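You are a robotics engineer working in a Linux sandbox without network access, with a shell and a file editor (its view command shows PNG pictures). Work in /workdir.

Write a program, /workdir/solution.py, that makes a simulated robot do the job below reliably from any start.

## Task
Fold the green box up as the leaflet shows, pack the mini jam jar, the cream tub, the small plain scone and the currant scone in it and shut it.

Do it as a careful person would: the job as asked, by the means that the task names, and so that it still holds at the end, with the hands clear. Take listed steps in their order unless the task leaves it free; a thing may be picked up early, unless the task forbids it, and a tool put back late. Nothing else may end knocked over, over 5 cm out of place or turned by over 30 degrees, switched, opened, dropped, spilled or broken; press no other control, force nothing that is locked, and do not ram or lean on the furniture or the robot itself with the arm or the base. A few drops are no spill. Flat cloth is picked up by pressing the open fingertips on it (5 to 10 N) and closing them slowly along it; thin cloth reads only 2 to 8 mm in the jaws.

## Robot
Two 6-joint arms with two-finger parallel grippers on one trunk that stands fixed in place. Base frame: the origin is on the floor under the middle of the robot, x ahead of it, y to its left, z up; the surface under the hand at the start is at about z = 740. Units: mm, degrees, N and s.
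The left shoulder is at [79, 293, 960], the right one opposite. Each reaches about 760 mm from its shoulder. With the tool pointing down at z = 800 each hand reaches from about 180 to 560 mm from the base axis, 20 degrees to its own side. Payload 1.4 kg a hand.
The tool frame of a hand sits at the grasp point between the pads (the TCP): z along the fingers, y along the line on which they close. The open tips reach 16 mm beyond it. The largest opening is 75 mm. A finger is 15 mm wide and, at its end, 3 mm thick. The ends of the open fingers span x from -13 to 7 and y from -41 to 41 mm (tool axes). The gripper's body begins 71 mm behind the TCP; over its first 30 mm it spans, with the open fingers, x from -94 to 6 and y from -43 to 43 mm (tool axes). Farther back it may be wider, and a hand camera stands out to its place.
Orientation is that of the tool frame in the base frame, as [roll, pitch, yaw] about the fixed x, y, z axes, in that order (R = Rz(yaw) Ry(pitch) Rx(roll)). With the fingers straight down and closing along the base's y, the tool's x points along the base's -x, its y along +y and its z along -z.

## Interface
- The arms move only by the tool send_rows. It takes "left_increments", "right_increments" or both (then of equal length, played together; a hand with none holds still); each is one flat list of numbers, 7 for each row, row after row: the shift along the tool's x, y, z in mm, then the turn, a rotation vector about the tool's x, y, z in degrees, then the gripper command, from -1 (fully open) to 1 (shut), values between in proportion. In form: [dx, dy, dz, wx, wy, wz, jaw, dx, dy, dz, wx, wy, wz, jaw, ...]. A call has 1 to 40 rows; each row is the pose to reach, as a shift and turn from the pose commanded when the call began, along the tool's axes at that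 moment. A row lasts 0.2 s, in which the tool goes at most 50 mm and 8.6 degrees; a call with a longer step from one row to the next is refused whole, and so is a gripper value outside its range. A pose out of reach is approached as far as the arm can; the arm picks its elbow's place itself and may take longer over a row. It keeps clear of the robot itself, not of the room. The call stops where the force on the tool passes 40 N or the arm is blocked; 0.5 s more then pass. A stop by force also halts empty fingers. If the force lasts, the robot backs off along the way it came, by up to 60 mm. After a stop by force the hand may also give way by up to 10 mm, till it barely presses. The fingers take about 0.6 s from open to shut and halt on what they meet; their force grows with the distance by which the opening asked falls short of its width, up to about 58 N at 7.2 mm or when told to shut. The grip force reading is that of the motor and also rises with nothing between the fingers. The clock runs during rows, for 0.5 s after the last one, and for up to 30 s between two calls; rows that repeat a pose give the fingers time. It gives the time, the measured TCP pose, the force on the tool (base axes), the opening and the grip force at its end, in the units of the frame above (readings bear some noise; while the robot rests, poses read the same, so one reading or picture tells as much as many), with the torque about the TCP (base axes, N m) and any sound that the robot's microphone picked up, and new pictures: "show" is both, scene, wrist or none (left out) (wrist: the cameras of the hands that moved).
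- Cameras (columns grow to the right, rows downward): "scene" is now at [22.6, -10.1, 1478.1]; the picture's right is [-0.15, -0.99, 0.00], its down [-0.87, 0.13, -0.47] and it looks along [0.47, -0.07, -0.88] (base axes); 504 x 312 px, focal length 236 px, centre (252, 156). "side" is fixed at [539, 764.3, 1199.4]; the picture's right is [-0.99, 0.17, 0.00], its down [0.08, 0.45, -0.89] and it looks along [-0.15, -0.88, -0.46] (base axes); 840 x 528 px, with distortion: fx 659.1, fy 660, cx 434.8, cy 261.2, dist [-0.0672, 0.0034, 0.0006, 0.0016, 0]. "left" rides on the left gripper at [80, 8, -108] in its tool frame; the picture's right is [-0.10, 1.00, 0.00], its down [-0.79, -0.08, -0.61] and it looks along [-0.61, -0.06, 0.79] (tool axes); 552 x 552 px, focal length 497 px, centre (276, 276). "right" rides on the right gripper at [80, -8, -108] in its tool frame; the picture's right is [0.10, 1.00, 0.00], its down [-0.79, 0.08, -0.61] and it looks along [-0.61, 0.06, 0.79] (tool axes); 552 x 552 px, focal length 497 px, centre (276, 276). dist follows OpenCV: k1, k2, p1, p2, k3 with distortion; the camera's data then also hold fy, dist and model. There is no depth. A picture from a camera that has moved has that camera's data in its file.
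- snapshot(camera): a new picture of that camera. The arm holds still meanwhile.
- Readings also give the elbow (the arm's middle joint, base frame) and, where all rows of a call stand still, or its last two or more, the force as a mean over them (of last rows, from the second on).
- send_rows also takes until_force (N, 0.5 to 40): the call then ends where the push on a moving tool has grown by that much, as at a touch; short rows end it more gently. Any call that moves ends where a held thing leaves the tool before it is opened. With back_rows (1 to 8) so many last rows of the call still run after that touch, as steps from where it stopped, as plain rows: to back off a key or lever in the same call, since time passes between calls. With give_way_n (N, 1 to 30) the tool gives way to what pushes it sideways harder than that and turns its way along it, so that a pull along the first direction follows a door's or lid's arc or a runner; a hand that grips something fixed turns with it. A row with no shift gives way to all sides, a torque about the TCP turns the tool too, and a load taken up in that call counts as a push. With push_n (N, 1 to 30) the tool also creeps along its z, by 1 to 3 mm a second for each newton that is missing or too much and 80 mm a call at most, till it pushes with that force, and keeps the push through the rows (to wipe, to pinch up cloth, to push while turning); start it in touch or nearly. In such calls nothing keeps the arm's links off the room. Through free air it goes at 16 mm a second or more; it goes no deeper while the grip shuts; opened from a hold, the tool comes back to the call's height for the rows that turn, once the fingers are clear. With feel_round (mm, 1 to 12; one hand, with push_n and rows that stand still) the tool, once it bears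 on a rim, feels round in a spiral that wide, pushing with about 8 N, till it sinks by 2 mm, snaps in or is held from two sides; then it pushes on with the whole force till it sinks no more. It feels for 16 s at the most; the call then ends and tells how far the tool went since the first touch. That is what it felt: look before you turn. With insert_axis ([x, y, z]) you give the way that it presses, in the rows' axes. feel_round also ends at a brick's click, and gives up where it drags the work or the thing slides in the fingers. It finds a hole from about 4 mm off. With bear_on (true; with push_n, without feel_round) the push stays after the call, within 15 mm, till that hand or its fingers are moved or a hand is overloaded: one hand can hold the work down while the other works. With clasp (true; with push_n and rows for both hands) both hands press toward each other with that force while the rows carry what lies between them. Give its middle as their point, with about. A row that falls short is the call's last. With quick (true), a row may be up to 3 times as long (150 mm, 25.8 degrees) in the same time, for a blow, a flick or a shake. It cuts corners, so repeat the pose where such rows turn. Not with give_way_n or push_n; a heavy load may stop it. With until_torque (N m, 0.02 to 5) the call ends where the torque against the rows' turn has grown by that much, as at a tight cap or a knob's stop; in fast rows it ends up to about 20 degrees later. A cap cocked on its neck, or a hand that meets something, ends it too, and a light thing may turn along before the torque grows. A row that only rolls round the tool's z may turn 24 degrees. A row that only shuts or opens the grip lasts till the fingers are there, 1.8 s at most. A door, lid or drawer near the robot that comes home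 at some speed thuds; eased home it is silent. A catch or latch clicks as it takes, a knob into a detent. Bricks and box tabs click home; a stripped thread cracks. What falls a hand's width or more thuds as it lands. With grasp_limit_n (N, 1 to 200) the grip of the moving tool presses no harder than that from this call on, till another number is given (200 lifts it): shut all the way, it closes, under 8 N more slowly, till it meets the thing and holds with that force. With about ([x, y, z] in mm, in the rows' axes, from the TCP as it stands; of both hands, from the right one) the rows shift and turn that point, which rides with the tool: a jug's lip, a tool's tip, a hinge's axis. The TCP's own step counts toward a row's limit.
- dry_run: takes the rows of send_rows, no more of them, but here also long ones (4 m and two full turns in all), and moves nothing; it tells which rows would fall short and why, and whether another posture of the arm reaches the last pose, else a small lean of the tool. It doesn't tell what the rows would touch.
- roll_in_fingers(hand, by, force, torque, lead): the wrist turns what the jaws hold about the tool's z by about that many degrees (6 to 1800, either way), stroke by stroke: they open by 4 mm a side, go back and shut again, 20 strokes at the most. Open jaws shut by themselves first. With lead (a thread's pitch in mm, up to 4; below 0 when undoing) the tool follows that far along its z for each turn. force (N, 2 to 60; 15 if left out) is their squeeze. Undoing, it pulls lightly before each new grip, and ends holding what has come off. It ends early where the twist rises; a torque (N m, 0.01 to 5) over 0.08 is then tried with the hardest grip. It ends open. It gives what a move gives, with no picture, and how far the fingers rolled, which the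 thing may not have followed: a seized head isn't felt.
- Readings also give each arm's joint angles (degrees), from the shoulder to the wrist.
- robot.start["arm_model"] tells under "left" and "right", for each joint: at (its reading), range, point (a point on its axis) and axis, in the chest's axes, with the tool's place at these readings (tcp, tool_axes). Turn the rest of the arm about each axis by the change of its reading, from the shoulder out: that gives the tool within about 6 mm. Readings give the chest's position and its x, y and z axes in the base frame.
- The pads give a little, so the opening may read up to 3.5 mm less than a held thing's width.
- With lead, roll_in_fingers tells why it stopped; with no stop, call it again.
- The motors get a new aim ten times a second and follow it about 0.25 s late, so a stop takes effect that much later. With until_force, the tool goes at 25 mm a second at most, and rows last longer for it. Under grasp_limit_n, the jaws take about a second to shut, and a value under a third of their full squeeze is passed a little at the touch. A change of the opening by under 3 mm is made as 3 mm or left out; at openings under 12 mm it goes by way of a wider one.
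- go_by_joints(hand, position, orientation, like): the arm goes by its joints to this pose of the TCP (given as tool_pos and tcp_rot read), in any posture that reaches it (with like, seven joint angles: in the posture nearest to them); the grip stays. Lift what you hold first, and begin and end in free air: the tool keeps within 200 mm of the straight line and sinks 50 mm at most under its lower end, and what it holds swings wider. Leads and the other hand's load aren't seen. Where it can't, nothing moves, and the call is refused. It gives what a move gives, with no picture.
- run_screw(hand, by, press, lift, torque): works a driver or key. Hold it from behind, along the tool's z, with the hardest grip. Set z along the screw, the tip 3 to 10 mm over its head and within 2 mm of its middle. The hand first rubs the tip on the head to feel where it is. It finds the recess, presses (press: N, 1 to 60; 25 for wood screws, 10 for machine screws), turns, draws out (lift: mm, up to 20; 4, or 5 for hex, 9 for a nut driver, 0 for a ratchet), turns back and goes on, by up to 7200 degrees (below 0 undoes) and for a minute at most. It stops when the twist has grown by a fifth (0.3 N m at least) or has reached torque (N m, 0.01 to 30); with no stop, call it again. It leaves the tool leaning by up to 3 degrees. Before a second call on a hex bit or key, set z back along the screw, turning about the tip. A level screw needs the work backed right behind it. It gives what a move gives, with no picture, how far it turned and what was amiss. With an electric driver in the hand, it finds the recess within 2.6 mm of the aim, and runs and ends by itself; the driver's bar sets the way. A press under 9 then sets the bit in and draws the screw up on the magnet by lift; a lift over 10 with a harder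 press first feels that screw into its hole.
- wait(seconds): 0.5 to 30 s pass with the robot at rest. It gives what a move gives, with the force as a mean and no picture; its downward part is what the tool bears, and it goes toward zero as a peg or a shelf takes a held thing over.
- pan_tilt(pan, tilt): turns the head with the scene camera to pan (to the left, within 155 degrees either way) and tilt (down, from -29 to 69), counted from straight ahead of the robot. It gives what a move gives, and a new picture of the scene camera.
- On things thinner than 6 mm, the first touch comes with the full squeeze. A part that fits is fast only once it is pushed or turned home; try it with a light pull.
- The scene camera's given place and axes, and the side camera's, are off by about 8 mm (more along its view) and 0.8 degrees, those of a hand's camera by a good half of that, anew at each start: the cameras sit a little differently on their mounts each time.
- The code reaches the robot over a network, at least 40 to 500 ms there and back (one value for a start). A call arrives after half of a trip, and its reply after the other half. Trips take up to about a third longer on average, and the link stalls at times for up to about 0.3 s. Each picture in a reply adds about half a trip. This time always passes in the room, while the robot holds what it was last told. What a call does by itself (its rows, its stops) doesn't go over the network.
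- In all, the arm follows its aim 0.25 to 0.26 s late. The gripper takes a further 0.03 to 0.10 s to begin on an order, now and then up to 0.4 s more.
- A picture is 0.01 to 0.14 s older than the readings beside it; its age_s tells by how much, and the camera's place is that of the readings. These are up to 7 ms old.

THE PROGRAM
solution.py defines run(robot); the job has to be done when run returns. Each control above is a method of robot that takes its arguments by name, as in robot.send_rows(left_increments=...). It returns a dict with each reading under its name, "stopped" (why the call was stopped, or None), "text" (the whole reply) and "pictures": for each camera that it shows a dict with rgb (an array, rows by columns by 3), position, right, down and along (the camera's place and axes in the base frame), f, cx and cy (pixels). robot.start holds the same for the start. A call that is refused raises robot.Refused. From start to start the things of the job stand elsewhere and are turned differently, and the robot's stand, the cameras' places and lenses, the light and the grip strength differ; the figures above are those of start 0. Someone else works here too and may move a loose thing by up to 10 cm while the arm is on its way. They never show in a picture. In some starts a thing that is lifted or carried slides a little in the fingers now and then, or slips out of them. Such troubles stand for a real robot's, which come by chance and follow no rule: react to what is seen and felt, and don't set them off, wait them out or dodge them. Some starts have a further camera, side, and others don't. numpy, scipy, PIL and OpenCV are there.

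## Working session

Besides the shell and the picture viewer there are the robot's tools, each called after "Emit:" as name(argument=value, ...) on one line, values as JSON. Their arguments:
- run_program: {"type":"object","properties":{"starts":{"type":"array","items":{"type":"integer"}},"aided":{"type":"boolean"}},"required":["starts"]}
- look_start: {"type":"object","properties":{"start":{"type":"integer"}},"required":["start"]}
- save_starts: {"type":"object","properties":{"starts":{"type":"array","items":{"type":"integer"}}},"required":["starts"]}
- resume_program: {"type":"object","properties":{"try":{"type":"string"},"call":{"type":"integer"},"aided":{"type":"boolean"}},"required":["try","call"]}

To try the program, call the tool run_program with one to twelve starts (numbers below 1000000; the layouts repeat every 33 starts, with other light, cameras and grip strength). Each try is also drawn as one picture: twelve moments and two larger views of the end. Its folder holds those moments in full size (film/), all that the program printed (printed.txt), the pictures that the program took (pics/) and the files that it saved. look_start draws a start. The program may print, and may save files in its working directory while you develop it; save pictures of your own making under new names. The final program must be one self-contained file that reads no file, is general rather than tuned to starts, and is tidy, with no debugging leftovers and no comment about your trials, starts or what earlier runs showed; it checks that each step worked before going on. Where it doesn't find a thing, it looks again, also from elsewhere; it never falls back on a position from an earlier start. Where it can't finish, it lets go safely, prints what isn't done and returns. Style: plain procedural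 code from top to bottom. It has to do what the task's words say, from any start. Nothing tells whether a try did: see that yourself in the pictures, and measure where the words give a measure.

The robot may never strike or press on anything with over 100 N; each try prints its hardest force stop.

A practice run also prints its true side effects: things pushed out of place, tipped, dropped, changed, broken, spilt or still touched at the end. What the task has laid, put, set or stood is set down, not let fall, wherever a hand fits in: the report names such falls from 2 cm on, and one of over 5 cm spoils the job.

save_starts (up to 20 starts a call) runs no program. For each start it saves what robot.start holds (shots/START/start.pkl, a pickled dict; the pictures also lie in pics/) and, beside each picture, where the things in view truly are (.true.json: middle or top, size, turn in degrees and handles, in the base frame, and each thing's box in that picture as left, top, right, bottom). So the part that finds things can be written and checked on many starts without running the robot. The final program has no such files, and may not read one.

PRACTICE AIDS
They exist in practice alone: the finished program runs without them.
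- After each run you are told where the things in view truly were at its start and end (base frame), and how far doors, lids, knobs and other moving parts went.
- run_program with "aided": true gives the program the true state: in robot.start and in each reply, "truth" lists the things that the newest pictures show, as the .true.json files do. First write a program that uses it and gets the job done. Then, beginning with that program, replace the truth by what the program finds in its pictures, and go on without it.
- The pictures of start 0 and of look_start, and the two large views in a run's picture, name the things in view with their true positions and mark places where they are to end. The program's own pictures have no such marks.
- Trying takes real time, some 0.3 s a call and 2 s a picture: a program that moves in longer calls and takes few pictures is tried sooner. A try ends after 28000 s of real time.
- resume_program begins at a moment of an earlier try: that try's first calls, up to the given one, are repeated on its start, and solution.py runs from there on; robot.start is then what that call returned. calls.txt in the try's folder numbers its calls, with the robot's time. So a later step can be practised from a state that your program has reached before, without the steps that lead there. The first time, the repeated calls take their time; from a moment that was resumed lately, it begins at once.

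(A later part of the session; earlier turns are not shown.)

```bash
cd /workdir; cat src/a_base.py src/b_model.py src/c_move.py
```

```text
"""Fold the flat mailer box, pack the four cream-tea things in it and shut it.

Lengths are in mm and angles in degrees. The work is done in the table frame: x to the robot's
right, y ahead of it, z up from the table top. The box frame has its origin in the middle of the
box's floor, x toward its right side wall and y toward its lid.
"""
from types import SimpleNamespace

import cv2
import numpy as np
from scipy import ndimage
from scipy.spatial.transform import Rotation

HANDS = ("left", "right")
SIDE = {"left": -1, "right": 1}
OTHER = {"left": "right", "right": "left"}
TABLE_AXES = np.array([[0.0, -1, 0], [1, 0, 0], [0, 0, 1]])
TABLE_ORIGIN = np.array([0.0, 0, 740])
X, Y, Z = np.eye(3)

S = SimpleNamespace()


class Failed(Exception):
    """A step could not be done."""


def turn(vector):
    """Rotation matrix of a rotation vector."""
    return cv2.Rodrigues(np.radians(np.array(vector, float)))[0]


def turn_vector(matrix):
    return Rotation.from_matrix(matrix).as_rotvec(degrees=True)


def turned(point, angle):
    """A point of the plane, turned about the origin."""
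    return np.asarray(point, float) @ turn(Z * angle)[:2, :2].T


def sin(angle):
    return np.sin(np.radians(angle))


def cos(angle):
    return np.cos(np.radians(angle))


def wrap(angle):
    return (angle + 180) % 360 - 180


# ---------------------------------------------------------------- the blank

CARD = 3.0
WALL_Y, WALL_HIGH, LID_Y, TUCK_Y = 61.5, 65.8, 127.3, 247.5
EAR_X, SIDE_X, TOP_X, INNER_X, EDGE_X, WING_X = 99.6, 103.3, 169.3, 176.0, 237.9, 91.3


def mirrored(outline, x=-1, y=1):
    return [(x * a, y * b) for a, b in reversed(outline)]


def whole(half, x=-1, y=1):
    return half + mirrored(half, x, y)


def make_panels():
    """Name -> parent, a point and the axis of its crease, and its outline on the flat blank."""
    ear = [(EAR_X, 64.2), (151, 64.2), (155.4, 68), (155.4, 110), (128, 123.3), (EAR_X, 125)]
    wing = [(WING_X, 129.5), (105, 133), (117, 140.3), (132, 156), (147.4, 181), (147.4, 221),
            (WING_X, 240)]
    tuck = [(87, TUCK_Y), (87, 288), (84, 297.5), (77, 304.5), (67, 307.8)]
    front = [(0, -117), (7, -119), (10.5, -127), (EAR_X, -127), (EAR_X, -WALL_Y)]
    panels = {
        "floor": (None, (0, WALL_Y), -X, whole([(SIDE_X, -WALL_Y), (SIDE_X, WALL_Y)])),
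        "front": ("floor", (0, -WALL_Y), -X, front + mirrored(front[1:])),
        "back": ("floor", (0, WALL_Y), X, whole([(EAR_X, WALL_Y), (EAR_X, LID_Y)])),
        "lid": ("back", (0, LID_Y), X, whole([(WING_X, LID_Y), (WING_X, TUCK_Y)])),
        "tuck": ("lid", (0, TUCK_Y), X, whole(tuck)),
    }
    for hand, s in SIDE.items():
        for name, parent, x, outline in (
                ("outer", "floor", SIDE_X, whole([(SIDE_X, -62.5), (TOP_X, -62.5)], 1, -1)),
                ("top", hand + " outer", TOP_X, whole([(TOP_X, -59), (INNER_X, -58.7)], 1, -1)),
                ("inner", hand + " top", INNER_X, whole([(INNER_X, -58.7), (EDGE_X, -55.8)], 1, -1)),
                ("front ear", "front", EAR_X, mirrored(ear, 1, -1)),
                ("back ear", "back", EAR_X, ear),
                ("wing", "lid", WING_X, wing)):
            panels[f"{hand} {name}"] = (parent, (s * x, 0), -s * Y,
                                        outline if s > 0 else mirrored(outline))
    return panels


PANELS = make_panels()
NAMES = list(PANELS)
SLOTS = [[(x, y), (x, y + 25.5), (x + 5.5, y + 25.5), (x + 5.5, y)]
         for x in (-98.5, 93) for y in (-45, 19.5)]


def make_blank_map():
    """Picture of the flat blank, 2 pixels a mm, that holds each panel's number plus one."""
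    image = np.zeros((1300, 1300), np.uint8)
    shapes = [(k + 1, PANELS[name][3]) for k, name in enumerate(NAMES)] + [(0, s) for s in SLOTS]
    for value, outline in shapes:
        cv2.fillPoly(image, [np.int32((np.array(outline) + 325) * 16)], value, shift=3)
    return image


BLANK_MAP = make_blank_map()


def panel_at(points):
    """Number of the panel at each point of the flat blank, -1 where there is none."""
    cell = np.clip(np.round((points[..., :2] + 325) * 2), 0, 1299).astype(int)
    return BLANK_MAP[cell[..., 1], cell[..., 0]].astype(int) - 1


def make_edges():
    """Points along all panels' edges: panel, place, outward normal, and whether the edge is cut."""
    shapes = [(k, PANELS[name][3]) for k, name in enumerate(NAMES)] + [(0, s) for s in SLOTS]
    rows = []
    for k, outline in shapes:
        corners = np.array(outline, float)
        for a, b in zip(corners, np.roll(corners, -1, 0)):
            length = np.linalg.norm(b - a)
            count = int(length / 4.5)
            normal = np.array([b[1] - a[1], a[0] - b[0]]) / length
            rows += [(k, *(a + (b - a) * (i + 0.5) / count), 0, *normal, 0) for i in range(count)]
    rows = np.array(rows)
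    rows = rows[(abs(rows[:, 1]) < EDGE_X - 0.5) | (abs(abs(rows[:, 2]) - 32) > 12)]
    cut = panel_at(rows[:, 1:4] + rows[:, 4:7]) < 0
    return rows[:, 0].astype(int), rows[:, 1:4], rows[:, 4:7], cut


EDGE_PANEL, EDGE_POINT, EDGE_NORMAL, EDGE_CUT = make_edges()

# The estimate is one vector: each arm's errors, the head camera's, the box's place, its creases.
# The floor's "crease" is its tilt against the table: the blank can rock back on its lid.
ARM = {"left": 0, "right": 32}
HEAD = slice(64, 70)
BOX = slice(70, 73)
CREASE = {name: 73 + k for k, name in enumerate(NAMES)}
SIZE = 73 + len(NAMES)


def panel_frames(x):
    """Rotation and shift that take each panel's middle plane from the flat blank to the table."""
    frames = {None: (turn(Z * x[BOX][2]), np.array([*x[BOX][:2], CARD / 2]))}
    for name in NAMES:
        parent, point, axis, _ = PANELS[name]
        point = np.array([*point, 0.0])
        rotation, shift = frames[parent]
        fold = turn(axis * x[CREASE[name]])
        frames[name] = (rotation @ fold, shift + rotation @ (point - fold @ point))
    return np.array([frames[name][0] for name in NAMES]), np.array([frames[name][1] for name in NAMES])


def carries(name, child):
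    """Whether folding the crease of one panel moves the other."""
    return child is not None and (name == child or carries(name, PANELS[child][0]))


CARRIED = {name: np.array([carries(name, child) for child in NAMES]) for name in CREASE}


def crease(name):
    return S.x[CREASE[name]]


def expect(index, value=None, spread=0.0, afresh=False):
    """Tell the estimate that some of its entries may have changed."""
    index = np.atleast_1d(np.arange(SIZE)[index])
    if afresh:
        S.cov[index] = 0
        S.cov[:, index] = 0
    if value is not None:
        S.x[index] = value
    S.cov[index, index] += np.square(spread)


def expect_crease(name, angle, spread):
    expect(CREASE[name], angle, spread, afresh=True)


# ---------------------------------------------------------------- the arms

JOINTS = [0, 1, 3, 4, 5, 6]
STIFFNESS = np.array([80, 80, 80, 10, 10, 10]) * 1000.0
FRICTION_LAG = np.array([0.27, 0.7, 0.57, 0.42, 0.47, 0.42])
SERVO_BIAS = np.array([0, 0, -0.2, 0.05, 0, 0])
BACKLASH = np.array([0.17, 0.05, 0.03, 0.07, 0.04, 0.06])
# Spread of an arm's errors: joint zeros, the six links, the stand's tilt, the camera's mount.
ARM_SPREAD = np.r_[0.8, 0.8, 0.8, 2.2, 1.8, 3, [6] * 3, [2] * 15, 0.4, 0.4, 3.5, 2, 5, [0.3] * 3]
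FINGERS_DOWN = np.array([[0.0, -1, 0], [-1, 0, 0], [0, 0, -1]])


def read_pose(hand):
    place = TABLE_AXES @ (np.array(S.reply[hand + "_tool_pos"]) - TABLE_ORIGIN)
    axes = Rotation.from_euler("xyz", S.reply[hand + "_tcp_rot"], degrees=True).as_matrix()
    return place, TABLE_AXES @ axes


def make_arm(hand):
    model = S.reply["arm_model"][hand]
    chest = np.array(S.reply["chest position"]) - TABLE_ORIGIN
    axes = np.array(model["axis"])[JOINTS] @ TABLE_AXES.T
    points = (np.r_[np.array(model["point"])[JOINTS], [model["tcp"]]] + chest) @ TABLE_AXES.T
    return SimpleNamespace(
        zero=np.array(model["at"])[JOINTS], limits=np.array(model["range"])[JOINTS],
        axes=axes / np.linalg.norm(axes, axis=1)[:, None], links=np.diff(points, axis=0, prepend=0),
        tool=Rotation.from_matrix(TABLE_AXES @ np.array(model["tool_axes"]).T).as_matrix(),
        way=np.zeros(6), mount=None, mounted=False)


def chain(hand, joints, errors=np.zeros(32)):
    """The tool's place and axes at these joint angles, and each joint's point, axis and frame."""
    arm = S.arm[hand]
    frame, place = turn([*errors[24:26], 0]), arm.links[0] + errors[6:9]
    points, axes, frames = [], [], []
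    for i in range(6):
        points.append(place)
        axes.append(frame @ arm.axes[i])
        frame = frame @ turn(arm.axes[i] * (joints[i] + errors[i] - arm.zero[i]))
        frames.append(frame)
        place = place + frame @ (arm.links[i + 1] + (errors[9 + 3 * i:12 + 3 * i] if i < 5 else 0))
    return place, frame @ arm.tool, np.array(points), np.array(axes), frames


def arm_errors(hand, x=None):
    return (S.x if x is None else x)[ARM[hand]:ARM[hand] + 32]


def joint_margin(hand, joints):
    limits = S.arm[hand].limits
    return min((joints - limits[:, 0]).min(), (limits[:, 1] - joints).min())


def solve_joints(hand, place, axes, joints, errors=np.zeros(32)):
    """Joint angles for a tool pose, and how far the nearest one is from its limit."""
    for _ in range(40):
        got_place, got_axes, points, joint_axes, _ = chain(hand, joints, errors)
        miss = np.r_[place - got_place, 3.5 * turn_vector(axes @ got_axes.T)]
        if abs(miss).max() < 0.1:
            return joints, joint_margin(hand, joints)
        slope = np.r_[np.radians(np.cross(joint_axes, got_place - points)).T, 3.5 * joint_axes.T]
        step = np.linalg.solve(slope.T @ slope + 0.005 * np.eye(6), slope.T @ miss)
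        joints = joints + step * min(1, 20 / abs(step).max())
    return joints, -99.0


def read_joints(hand):
    rough = np.array(S.reply[hand + "_joint angles"])[JOINTS]
    return solve_joints(hand, *read_pose(hand), rough)[0]


def link_angles(hand):
    return read_joints(hand) - BACKLASH * S.arm[hand].way


def true_pose(hand):
    return chain(hand, link_angles(hand), arm_errors(hand))[:2]


# ---------------------------------------------------------------- moving

def pose(x, y, z, yaw=0, lean=(0, 0), gap=0, finger=0, push=(0, 0, 0), bear=0):
    """A hand's pose. At yaw 0 its camera is toward the robot and its jaws close along x; lean tips
    its body toward x and y. The place is that of the middle between the fingertips, or with finger
    1 or -1 that of the inner edge of the fingertip that is on the right or left at yaw 0.
    push is the force in N with which that point is to bear on what it meets there, or with bear the
    point that lies so far up the fingers."""
    return np.array([x, y, z, yaw, *lean, gap, finger, *push, bear], float)


def pose_of(point, axes, gap=0, finger=0, push=(0, 0, 0), bear=0):
    """The pose with the tool's axes as given."""
    up = -axes[:, 2]
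    lean = up[:2] * np.degrees(np.arccos(min(up[2], 1))) / max(np.linalg.norm(up[:2]), 1e-9)
    level = turn([lean[1], -lean[0], 0]) @ axes
    yaw = np.degrees(np.arctan2(level[0, 0], -level[1, 0]))
    return pose(*point, yaw, lean, gap, finger, push, bear)


def changed(p, shift=(0, 0, 0), z=None, gap=None, push=(0, 0, 0)):
    p = p.copy()
    p[:3] += shift
    p[8:11] = push
    p[2], p[6] = p[2] if z is None else z, p[6] if gap is None else gap
    return p


def on_box(p):
    """A pose given in the box frame, in the table frame."""
    x, y, yaw = S.x[BOX]
    return np.r_[turned(p[:2], yaw) + (x, y), p[2], p[3] + yaw, turned(p[4:6], yaw), p[6:8],
                 turned(p[8:10], yaw), p[10:]]


def to_box(point):
    return np.r_[turned(point[:2] - S.x[BOX][:2], -S.x[BOX][2]), point[2:3]]


def tip_offset(p):
    return np.array([2, -p[7] * p[6] / 2, 16])


def tool_pose(p):
    axes = turn([-p[5], p[4], 0]) @ turn(Z * p[3]) @ FINGERS_DOWN
    return p[:3] - axes @ tip_offset(p), axes


def tip(hand):
    """Where the point of the hand that its last pose named has truly got to."""
    place, axes = true_pose(hand)
    return place + axes @ tip_offset(S.arm[hand].goal)


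def joints_for(hand, p, near=None):
    if near is None:
        out = p[:2] - S.arm[hand].links[0][:2]
        heading = -SIDE[hand] * np.degrees(np.arctan2(out[0], out[1]))
        near = np.array([heading, 30, 90, 60, 90, 0.0])
        near[5] = heading - SIDE[hand] * p[3]
    return solve_joints(hand, *tool_pose(p), near, arm_errors(hand))


def reaches(hand, *poses, margin=4):
    return all(joints_for(hand, p)[1] > margin for p in poses)


def call(name, **arguments):
    reply = getattr(S.robot, name)(**arguments)
    S.calls += 1  #DEV
    note_truth(reply)  #DEV
    if "left_tool_pos" in reply:
        S.reply = reply
    return reply


def jump(hand, p):
    """Go by the joints through free air. This also fixes the pose that later rows start from."""
    arm = S.arm[hand]
    joints, margin = joints_for(hand, p)
    if margin < 1:
        raise Failed(f"the {hand} hand does not reach {p[:3].round()}")
    place, axes = chain(hand, joints)[:2]
    angles = Rotation.from_matrix(TABLE_AXES.T @ axes).as_euler("xyz", degrees=True)
    call("go_by_joints", hand=hand, position=(TABLE_AXES.T @ place + TABLE_ORIGIN).tolist(),
         orientation=angles.tolist(), like=np.insert(joints, 2, 0).tolist())
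    arm.way = np.sign(joints - arm.joints)
    arm.command, arm.joints, arm.goal = (place, axes), joints, changed(p, gap=arm.goal[6])


def plan_rows(hand, poses, step, spin):
    """Rows along straight lines through the poses, led so as to make up for the joints' friction."""
    arm = S.arm[hand]
    here, joints, way, rows = arm.goal, arm.joints, arm.way, []
    for there in poses:
        (a, a_axes), (b, b_axes) = tool_pose(here), tool_pose(there)
        swing = np.linalg.norm(turn_vector(b_axes @ a_axes.T))
        length = np.linalg.norm(b - a) + 2.5 * np.linalg.norm(there[8:11] - here[8:11])
        count = int(max(length / step, max(swing, abs(there[3] - here[3])) / spin)) + 1
        for k in range(1, count + 1):
            p = here + (there - here) * k / count
            solved, margin = joints_for(hand, p, joints)
            points, axes = chain(hand, solved, arm_errors(hand))[2:4]
            levers = p[:3] - p[11] * tool_pose(p)[1][:, 2] - points
            solved = solved + np.degrees(np.cross(axes, levers) @ p[8:11] / STIFFNESS)
            if min(margin, joint_margin(hand, solved)) < 1.5:
                raise Failed(f"the {hand} hand does not reach {p[:3].round()}")
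            way, joints = np.clip(way + (solved - joints) / 0.1, -1, 1), solved
            command = chain(hand, joints + SERVO_BIAS + (FRICTION_LAG + BACKLASH) * way)[:2]
            last = rows[-1][0] if rows else arm.command
            shift, swing = command[0] - last[0], turn_vector(command[1] @ last[1].T)
            parts = int(max(np.linalg.norm(shift) / 49, np.linalg.norm(swing) / 8.5)) + 1
            rows += [((last[0] + shift * i / parts, turn(swing * i / parts) @ last[1]), p, joints, way)
                     for i in range(1, parts + 1)]
        here = there
    return rows


def move_both(paths, step=30, spin=6, **options):
    """Play a path for each named hand. Returns False where the robot ended the call early."""
    plans = {hand: plan_rows(hand, poses, step, spin) for hand, poses in paths.items()}
    total = max(map(len, plans.values()))
    for first in range(0, total, 40):
        arguments, last = {}, min(first + 40, total)
        for hand, rows in plans.items():
            arm, numbers = S.arm[hand], []
            place, axes = arm.command
            for k in range(first, last):
                arm.command, arm.goal, arm.joints, arm.way = rows[min(k, len(rows) - 1)]
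                numbers += [*(arm.command[0] - place) @ axes, *turn_vector(axes.T @ arm.command[1]),
                            np.clip(1 - arm.goal[6] / 37.5, -1, 1)]
            arguments[hand + "_increments"] = [float(n) for n in numbers]
        reply = call("send_rows", **arguments, **options)
        if reply["stopped"] or "short" in reply["text"]:
            log("STOP", reply["stopped"], [l for l in reply["text"].split("\n") if "short" in l])  #DEV
            for hand in plans:
                take_stock(hand)
            return False
    note_move(plans)  #DEV
    return True


def move(hand, *poses, **options):
    return move_both({hand: poses}, **options)


def give(hand, way):
    """How many mm the point of the hand yields along a direction for each newton."""
    points, axes = chain(hand, S.arm[hand].joints)[2:4]
    return np.sum((np.cross(axes, here(hand)[:3] - points) @ way) ** 2 / STIFFNESS)


def sweep(hand, pose_at, start, end, rise=0.06, most=16, stride=13):
    """Push a panel round from one angle to another. The arm is soft, so it is told both the place
    and the push, which grows by the rise for each degree and by what the hand still lags.
    Returns the angle reached and the push."""
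    angle, force = start, 0.0
    for _ in range(int((end - start) / stride) + 6):
        goal = min(angle + stride, end)
        p, way = pose_at(goal), (pose_at(goal + 0.5) - pose_at(goal - 0.5))[:3]
        pace = np.linalg.norm(way)
        way, force = way / pace, min(force + rise * (goal - angle), most)
        if not move(hand, changed(p, push=p[8:11] + way * force), step=14):
            break
        lag = (p[:3] - tip(hand)) @ way
        log("sweep", round(goal), "lag", round(lag, 1), "force", round(force, 1), to_box(tip(hand)))  #DEV
        angle, force = goal - lag / pace, np.clip(force + lag / give(hand, way), 0, most)
        if angle > end - 3:
            break
    return angle, force


def take_stock(hand):
    """Take the pose that the arm reads for the one it was last told."""
    arm = S.arm[hand]
    place, axes = true_pose(hand)
    arm.goal = pose_of(place + axes @ tip_offset(arm.goal), axes, *arm.goal[6:8])
    arm.command, arm.joints = read_pose(hand), read_joints(hand)


def here(hand):
    return S.arm[hand].goal.copy()


def set_up(robot):
    S.robot, S.reply = robot, robot.start
    S.calls = 0  #DEV
    S.x = np.zeros(SIZE)
    S.cov = np.diag(np.r_[ARM_SPREAD, ARM_SPREAD, [8] * 3, [0.8] * 3, np.zeros(SIZE - 70)] ** 2)
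    S.arm = {hand: make_arm(hand) for hand in HANDS}
    S.things = {}
    for hand, arm in S.arm.items():
        arm.goal = pose(0, 0, 0, gap=75)
        take_stock(hand)
        place, axes = read_pose(hand)
        eye, view = given_camera(S.reply["pictures"][hand])
        arm.mount = ((eye - place) @ axes, axes.T @ view)
```

```bash
cd /workdir; cat exp/lib.py
```

```text
def hold(hand, p, force=15):
    move(hand, on_box(changed(p, z=70)), on_box(changed(p, z=12)))
    move(hand, on_box(changed(p, z=3)), on_box(changed(p, z=3, push=(0,0,-force))), step=8)
def arc_y(p, y0, a):
    "turn the place of pose p about the crease along x at y0"
    q = p.copy(); r, h = p[1] - y0, p[2] - 1.5
    q[1], q[2] = y0 + r * cos(a) - h * sin(a), 1.5 + r * sin(a) + h * cos(a); return q
def arc_x(p, x0, a):
    s = np.sign(x0); q = p.copy(); r, h = s * (p[0] - x0), p[2] - 1.5
    q[0], q[2] = x0 + s * (r * cos(a) - h * sin(a)), 1.5 + r * sin(a) + h * cos(a); return q
def let_go(hand, z=60):
    p = here(hand); move(hand, changed(p), changed(p, z=z), step=15)
def arc(p, name, a, tilt=0):
    "pose p (box frame, flat blank) swung about a crease of the floor; the push swings along"
    _, point, axis, _ = PANELS[name]; c = np.array([*point, 1.5]); R = turn(axis * a); q = p.copy()
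    q[:3] = c + R @ (p[:3] - c); q[8:11] = R @ p[8:11]; q[4:6] += tilt * np.cross(axis, Z)[:2]; return q
def flat_to_box(point, name, **angles):
    x = np.zeros(SIZE)
    for k, v in angles.items(): x[CREASE[k.replace('_', ' ')]] = v
    R, t = panel_frames(x); k = NAMES.index(name); return R[k] @ (np.array(point) - (0, 0, 1.5)) + t[k], R[k]
def drag(hand, goal, at=(0,0), N=6):
    start=S.x[BOX].copy(); yaw=SIDE[hand]*40-wrap(start[2]-goal[2])/2; p=pose(*at,3,yaw,turned((0,-15),yaw),gap=70)
    move(hand,on_box(changed(p,z=70)),on_box(changed(p,z=10)))
    move(hand,on_box(changed(p,push=(0,0,-N))),step=8); state(hand,'pressed')
    a=on_box(p); S.x[BOX]=goal; b=on_box(p); way=(b-a)[:3]/np.linalg.norm((b-a)[:3])*.5*N
    move(hand,changed(a,push=way-N*Z),changed(b,push=way-N*Z),changed(b,push=-N*Z),step=12,spin=3); state(hand,'dragged')
    move(hand,changed(b),changed(b,z=90),step=15)
    expect(BOX,None,[8,8,3]); fit_box(take(hand)); estimate(); truth()
def lift_ear(hand,name,N=6,alpha=13,top=42,tilt=-.7):
    s=SIDE[hand]; d=1 if 'back' in name else -1
    p=pose(s*157.4,d*89,1,0,(s*alpha,0))
    move(hand,on_box(changed(p,(s*8,0,60))),on_box(changed(p,(s*6,0,12))))
    move(hand,on_box(changed(p,(s*4,0,0),push=(0,0,-2))),on_box(changed(p,push=(-s*N,0,-3))),step=5); state(hand,'preload')
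    move(hand,*[on_box(arc(changed(p,push=(-s*N,0,min(a/14,1)*.8)),name,a,tilt)) for a in np.linspace(0,top,7)],step=10,spin=5); state(hand,'lifted'); peek('',hand)
    move(hand,changed(here(hand)),changed(here(hand),(s*15,0,20)),changed(here(hand),(s*40,0,30)),step=15); peek('released',hand)
def wedge(hand,name,top=35,ly=0):
    s=SIDE[hand]; d=1 if 'back' in name else -1
    p=pose(s*92,d*106,3,0,(s*50,ly))
    move(hand,on_box(changed(p,(s*85,0,50))),on_box(changed(p,(s*65,0,8))))
    move(hand,on_box(changed(p,(s*40,0,0))),on_box(changed(p,(s*15,0,0))),on_box(changed(p,(0,0,2),push=(-s*1,0,0))),step=8); state(hand,'under'); peek('',hand)
    move(hand,*[on_box(changed(arc(changed(p,z=-2),name,a),push=(-s*1.5,-d*3.3*sin(a),3.3*cos(a)*min(a/14,1)))) for a in np.linspace(7,top,5)],step=8); state(hand,'wedged'); peek('',hand); peek()
    move(hand,changed(here(hand),(s*30,0,0)),changed(here(hand),(s*80,0,0))); peek('released',hand)
def on_panel(x,name,point,heading,flip,gap=0,push=(0,0,0),finger=0,off=0,tilt=0):
    "fingertips at a point of the flat blank, tool body toward heading in the panel's plane; flip 1: camera to the left of heading seen from the inner face"
    R,t=panel_frames(x); k=NAMES.index(name); z=-np.array([cos(heading),sin(heading),0]); xx=flip*np.array([-sin(heading),cos(heading),0])
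    A=turn(-flip*xx*tilt)@np.c_[xx,np.cross(z,xx),z]
    return pose_of(R[k]@np.array([*point,off])+t[k],R[k]@A,gap,finger,push)
def mom(h,tag=''): log(tag,'M',TABLE_AXES@S.reply[h+'_moment']*1000,'grip',S.reply[h+'_grasp_force'])
def with_creases(**angles):
    x=S.x.copy()
    for k,v in angles.items(): x[CREASE[k.replace('_',' ')]]=v
    return x
def at(x,name,point,off=0):
    R,t=panel_frames(x); k=NAMES.index(name); return R[k]@np.array([*point,off])+t[k],R[k]
def touch(x,name,point,off,yaw,lean,force=0,gap=0,finger=0):
    place,R=at(x,name,point,off); b=x[BOX][2]
    return pose(*place,yaw+b,turned(lean,b),gap,finger,R[:,2]*force)
def front_grip(hand,angle,gap=0,F=0):
    s=SIDE[hand]; return on_panel(with_creases(front=angle,floor=0),'front',(s*58,-100),-90+s*18,s,gap,(0,0,-F))
def grip_front(hand):
    s=SIDE[hand]; a=crease('front'); p=on_panel(S.x,'front',(s*58,-100),-90+s*18,s,40)
    move(hand,changed(p,z=190),changed(p,-60*tool_pose(p)[1][:,2]),p,step=20); move(hand,*[changed(p,gap=0)]*4); state(hand,'grip')
    move(hand,front_grip(hand,88,0,6),step=10); S.x[CREASE['floor']]=0; S.x[CREASE['front']]=88; state(hand,'down')
def ungrip(hand,up=(0,0,60),gap=40):
    p=changed(here(hand),gap=gap); move(hand,p,p,p,changed(p,up),step=20)
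def front_ear(hand,a0):
    s=SIDE[hand]; n=hand+' front ear'
    P=lambda a,F=0,r=42: touch(with_creases(**{n:a}),n,(s*(99.6+r),-103),-5,s*np.interp(a,(0,170),(-20,15)),(s*12,-8),F)
    move(hand,changed(P(a0-25),z=120),P(a0-25),step=25)
    move(hand,*[P(a,np.clip((a-a0)/70,0,2.5)) for a in np.arange(a0-20,170,15)],P(172,2.5),P(172,2.5),step=14); state(hand,'flat'); peek('',hand)
    move(hand,P(150,1),P(120,0),P(90),changed(P(85),z=110),step=20); peek('rel',hand)
def back_ear(hand):
    s=SIDE[hand]; n=hand+' back ear'; w=crease('back')
    P=lambda a,F=0: touch(with_creases(**{n:a}),n,(s*(99.6+np.interp(a,(0,50),(47,42))),100),np.interp(a,(0,40),(-8,-3)),s*np.interp(a,(0,170),(0,20)),(s*np.interp(a,(0,60,120),(50,38,18)),-10),F)
    a=P(0); a[2]=max(a[2],3)
    move(hand,changed(a,(s*30,0,100)),changed(a,(s*25,0,10)),changed(a,(s*15,0,0)),a,step=20); state(hand,'under'); peek('',hand)
    move(hand,*[P(a,a/70) for a in np.arange(15,170,15)],P(172,3),P(172,3),step=14); state(hand,'flat'); peek('',hand)
    move(hand,P(150,1),P(120,0),P(90),changed(P(85),(s*10,0,60)),step=20); peek('rel',hand)
def ear_grip(hand,th,lean,gap=0,F=0,v=40,u=28,dz=0):
    return on_box(pose(SIDE[hand]*99.6,61.5+v*cos(th)-u*sin(th),1.5+v*sin(th)+u*cos(th)+dz,0,(0,lean),gap,push=(0,0,-F)))
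def side_pose(hand,x,z,lam,gap=0,y=-5,pitch=25,push=(0,0)):
    "outer fingertip at x (outward) and z; tool rolled outward by lam; push (inward, up)"
    s=SIDE[hand]; A=turn(Y*s*lam)@turn(X*pitch)@FINGERS_DOWN
    return on_box(pose_of((s*x,y,z),A,gap,s,(-s*push[0],0,push[1])))
def carry(hand,a,b,limit=5,yaw=0,la=(0,0),lb=(0,0),z=10,yb=None):
    p=pose(*a,z,yaw,la,75); q=pose(*b,z,yaw if yb is None else yb,lb,0)
    move(hand,changed(p,z=100),p,step=25); move(hand,*[changed(p,gap=0)]*8,grasp_limit_n=limit); state(hand,'item'); mom(hand)
    move(hand,changed(p,z=110,gap=0),changed(q,z=110),changed(q,z=z+1),step=25); state(hand,'set')
    move(hand,*[changed(q,gap=75)]*4,changed(q,z=110,gap=75),grasp_limit_n=200)
def flap_pose(hand,a,c,lam,gap=0,force=0,d=36,y=-5,pitch=32,off=None,lift=0):
    s=SIDE[hand]; x=with_creases(**{hand+'_outer':a,hand+'_top':min(max(c/2,c-13),90),hand+'_inner':c-min(max(c/2,c-13),90),'floor':0})
    if off is None: off=-4-26*np.tan(np.radians(max(0,100-lam-a-c)))
    place,R=at(x,hand+' inner',(s*(176+d),y),off)
    A=turn(Z*x[BOX][2])@turn(Y*s*lam)@turn(X*pitch)@FINGERS_DOWN
    if gap is None: gap=np.clip((105-s*to_box(place)[0])/cos(lam),0,70)
    return pose_of(place+Z*lift,A,gap,-s,R[:,2]*force)
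def raise_flap(hand,goal):
    g=OTHER[hand]; s=SIDE[hand]; low=here(g)
    P=lambda a,c=0,F=0,**k: flap_pose(hand,a,c,50,0,F,d=42,pitch=12,y=0,**k)
    shift=np.r_[np.array(goal)-S.x[BOX][:2],0]; move(g,changed(low,(0,0,45)),changed(low,shift+(0,0,45)),step=15); low=changed(low,shift); S.x[BOX][:2]=goal
    p=P(0,off=0,lift=3)
    move(hand,changed(p,(s*45,0,110)),changed(p,(s*45,0,10)),p,step=20); state(hand,'under'); peek()
    move(g,changed(low),changed(low,push=(0,0,-12)),step=12); state(g,'down'); peek()
    move(hand,*[P(a,a/4,a/75) for a in (25,37,50,62,75,88)],step=15); state(hand,'up'); peek()
    move(hand,P(65,10,.3),P(38),changed(P(33),(s*25,0,0)),changed(P(33),(s*25,0,90)),step=20); peek('rel')
def stroke(h,a,b,l0):
    P=lambda th,gap=0,F=0: ear_grip(h,th,l0-(th-a),gap,F,u=33)
    move(h,changed(ear_grip(h,a,-12,36,u=33),(0,-15,70)),P(a,36),step=20); move(h,*[P(a)]*4); state(h,'grasp')
    move(h,*[P(t,0,4) for t in np.linspace(a,b,5)[1:]],step=10,spin=5); state(h,b); peek('')
    return P
def back_now(d): peek('back','side+scene'); a=TRUTH.get('green box back wall',dict(now=d))['now']; return a if a>20 else d
def roll(hand,every=False):
    s=SIDE[hand]; P=lambda *a,**k: flap_pose(hand,*a,**k)
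    move(hand,changed(P(35,0,50,45),(s*25,0,90)),changed(P(35,0,50,45),(s*25,0,0)),P(38,0,50,45),step=20); state(hand,'start'); peek()
    for a in ((65,4,50,45,.6),(90,25,48,52,2),(90,60,42,52,3),(90,90,30,None,3.5),(90,105,24,None,4),(90,125,17,None,4),(90,150,6,None,3)):
        move(hand,P(*a),step=12,spin=4); state(hand,a[:2]); peek('','side+scene')
    save('r'+hand[0])
    move(hand,wall_pose(hand,30,38),wall_pose(hand,9,36),step=12); state(hand,'deep'); peek()
    move(hand,*[wall_pose(hand,9,0)]*6,grasp_limit_n=200); state(hand,'pinch'); peek()
def wall_pose(hand,z,gap,F=0,pitch=30,x=105,y=-4):
    s=SIDE[hand]; return on_box(pose_of((s*x,y,z),turn(X*pitch)@FINGERS_DOWN,gap,s,(0,0,-F)))
def seat_pose(hand,z,gap,F=0,inward=0,pitch=41,y=20):
    s=SIDE[hand]; return on_box(pose_of((s*(99.5-inward),y,z),turn(X*pitch)@FINGERS_DOWN,gap,0,(0,0,-F),82))
def seat(h):
    P=lambda *a,**k: seat_pose(h,*a,**k)
    move(h,P(32,38,inward=14),P(17,36,inward=12),step=12); state(h,'deep')
    move(h,*[P(17,0)]*6,grasp_limit_n=200); state(h,'pinch'); peek()
    move(h,*[P(17,0)]*2,grasp_limit_n=6); state(h,'light'); mom(h)
    for F in (12,17,21,24):
        move(h,P(14,0,F),step=8); state(h,F); heard=S.reply.get('heard',''); peek()
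        if 'click' in heard: break
    move(h,P(14,0,8),step=10,grasp_limit_n=200)
def unseat(h):
    P=lambda *a,**k: seat_pose(h,*a,**k)
    move(h,P(18,0),P(18,30),P(18,30),changed(P(18,30),(0,-20,100)),step=20); peek('free','side+scene')
def side_grip(h,gap,F=0,z=45): return seat_pose(h,z,gap,F,pitch=30,y=-28)
def grip_side(h):
    move(h,changed(side_grip(h,34),(0,-10,80)),side_grip(h,34),step=25); move(h,*[side_grip(h,0)]*3); move(h,changed(side_grip(h,0),push=(0,0,-10))*np.r_[np.ones(11),0],step=10); state(h,'held')
def wing_pose(h,w,F=0,lid=0):
    s=SIDE[h]; n=h+' wing'; az=np.interp(w,(0,90,172),(7,-20,-68)); L=np.interp(w,(0,90,172),(54,54,48))
    return touch(with_creases(**{n:w,'lid':lid}),n,(s*(91.3+43),127.3+62),-5,s*85,(s*L*cos(az),L*sin(az)),F)
def fold_wing(h):
    s=SIDE[h]; P=lambda w,F=0: wing_pose(h,w,F,crease('lid'))
    move(h,changed(P(-18),(s*60,-60,10)),changed(P(-18),(s*35,0,0)),P(-18),step=25); state(h,'behind'); peek()
    for w,F in ((20,1),(50,1.8),(90,2.2),(130,2.4),(160,2.6),(174,3)):
        move(h,P(w,F),step=14); state(h,w); peek('','side+scene')
    move(h,P(150,1),P(120),P(85),changed(P(85),(s*40,-20,20)),step=20); peek('rel','side+scene')
def tuck_grip(h,t,lid,gap=0,F=0,head=30):
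    s=SIDE[h]; x=with_creases(tuck=t,lid=lid); p=on_panel(x,'tuck',(s*55,247.5+32),90-s*(90-head),-s,gap)
    way=at(x,'lid',(s*55,127.3))[0]-p[:3]; return changed(p,push=way/np.linalg.norm(way)*F)
def grip_tuck(h):
    p=tuck_grip(h,crease('tuck'),crease('lid'),50); back=-tool_pose(p)[1][:,2]
    move(h,changed(p,back*60+(0,-20,0)),changed(p,back*50),p,step=25); move(h,*[changed(p,gap=0)]*4); state(h,'tuck')
    move(h,tuck_grip(h,0,-3,0,5),step=10); S.x[CREASE['tuck']]=0; S.x[CREASE['lid']]=-3; state(h,'held')
def drop_tuck(h,t=0,lid=-3,gap=40):
    p=tuck_grip(h,t,lid,gap); move(h,changed(p,gap=0),p,p,changed(p,-55*tool_pose(p)[1][:,2]),step=20)
def strip_pose(h,z,F=0):
    s=SIDE[h]; return on_box(pose(s*99.5,-15,z,0,(s*27,-5),0,0,(0,0,-F)))
def steer_pose(h,lid,t,Ml=0,Mt=0,d=32,x0=0,off=-4):
    s=SIDE[h]; x=with_creases(lid=lid,tuck=t); u=(lid+t-44)/133
    p=touch(x,'tuck',(x0,247.5+d),off,s*10,(s*(25-12*u),-5-43*u))
    axis=turn(Z*x[BOX][2])@X; J=np.array([np.cross(axis,p[:3]-at(x,n,(x0,y))[0]) for n,y in (('lid',127.3),('tuck',247.5))])
    return changed(p,push=np.linalg.pinv(J)@(Ml,Mt))
def edge_pose(h,lid,t,F=0,phi=10,x0=0,back=0):
    s=SIDE[h]; x=with_creases(lid=lid,tuck=t); L=np.interp(t,(45,75,105),(18,28,48))
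    p=on_box(pose(0,0,0,0,(s*8,-L),0,0,(0,F*cos(phi),-F*sin(phi)),13))
    p[:3]=at(x,'tuck',(x0,307.8),-1.5)[0]-tool_pose(p)[1]@(-18.6,0,-12.8)+np.r_[turned((0,-back),x[BOX][2]),0]; return p
def lid_pose(h,lid,F=0,r=35,off=-3,x0=12):
    s=SIDE[h]; p=touch(with_creases(lid=lid),'lid',(s*x0,127.3+r),off,0,(s*38,0),F); return p
def edge_pose(h,lid,t,F=0,back=0,over=22):
    s=SIDE[h]; x=with_creases(lid=lid,tuck=t); edge=at(x,'tuck',(0,307.8),-1.5)[0]; way=at(x,'lid',(0,127.3))[0]-edge; way/=np.linalg.norm(way)
    p=on_box(pose(0,0,0,0,(s*22,-max(lid+t-128,0)),0,0,bear=15))
    p[:3]=edge-tool_pose(p)[1]@(-6-over*.7,0,-over*.7)-way*back; return changed(p,push=way*F)
```

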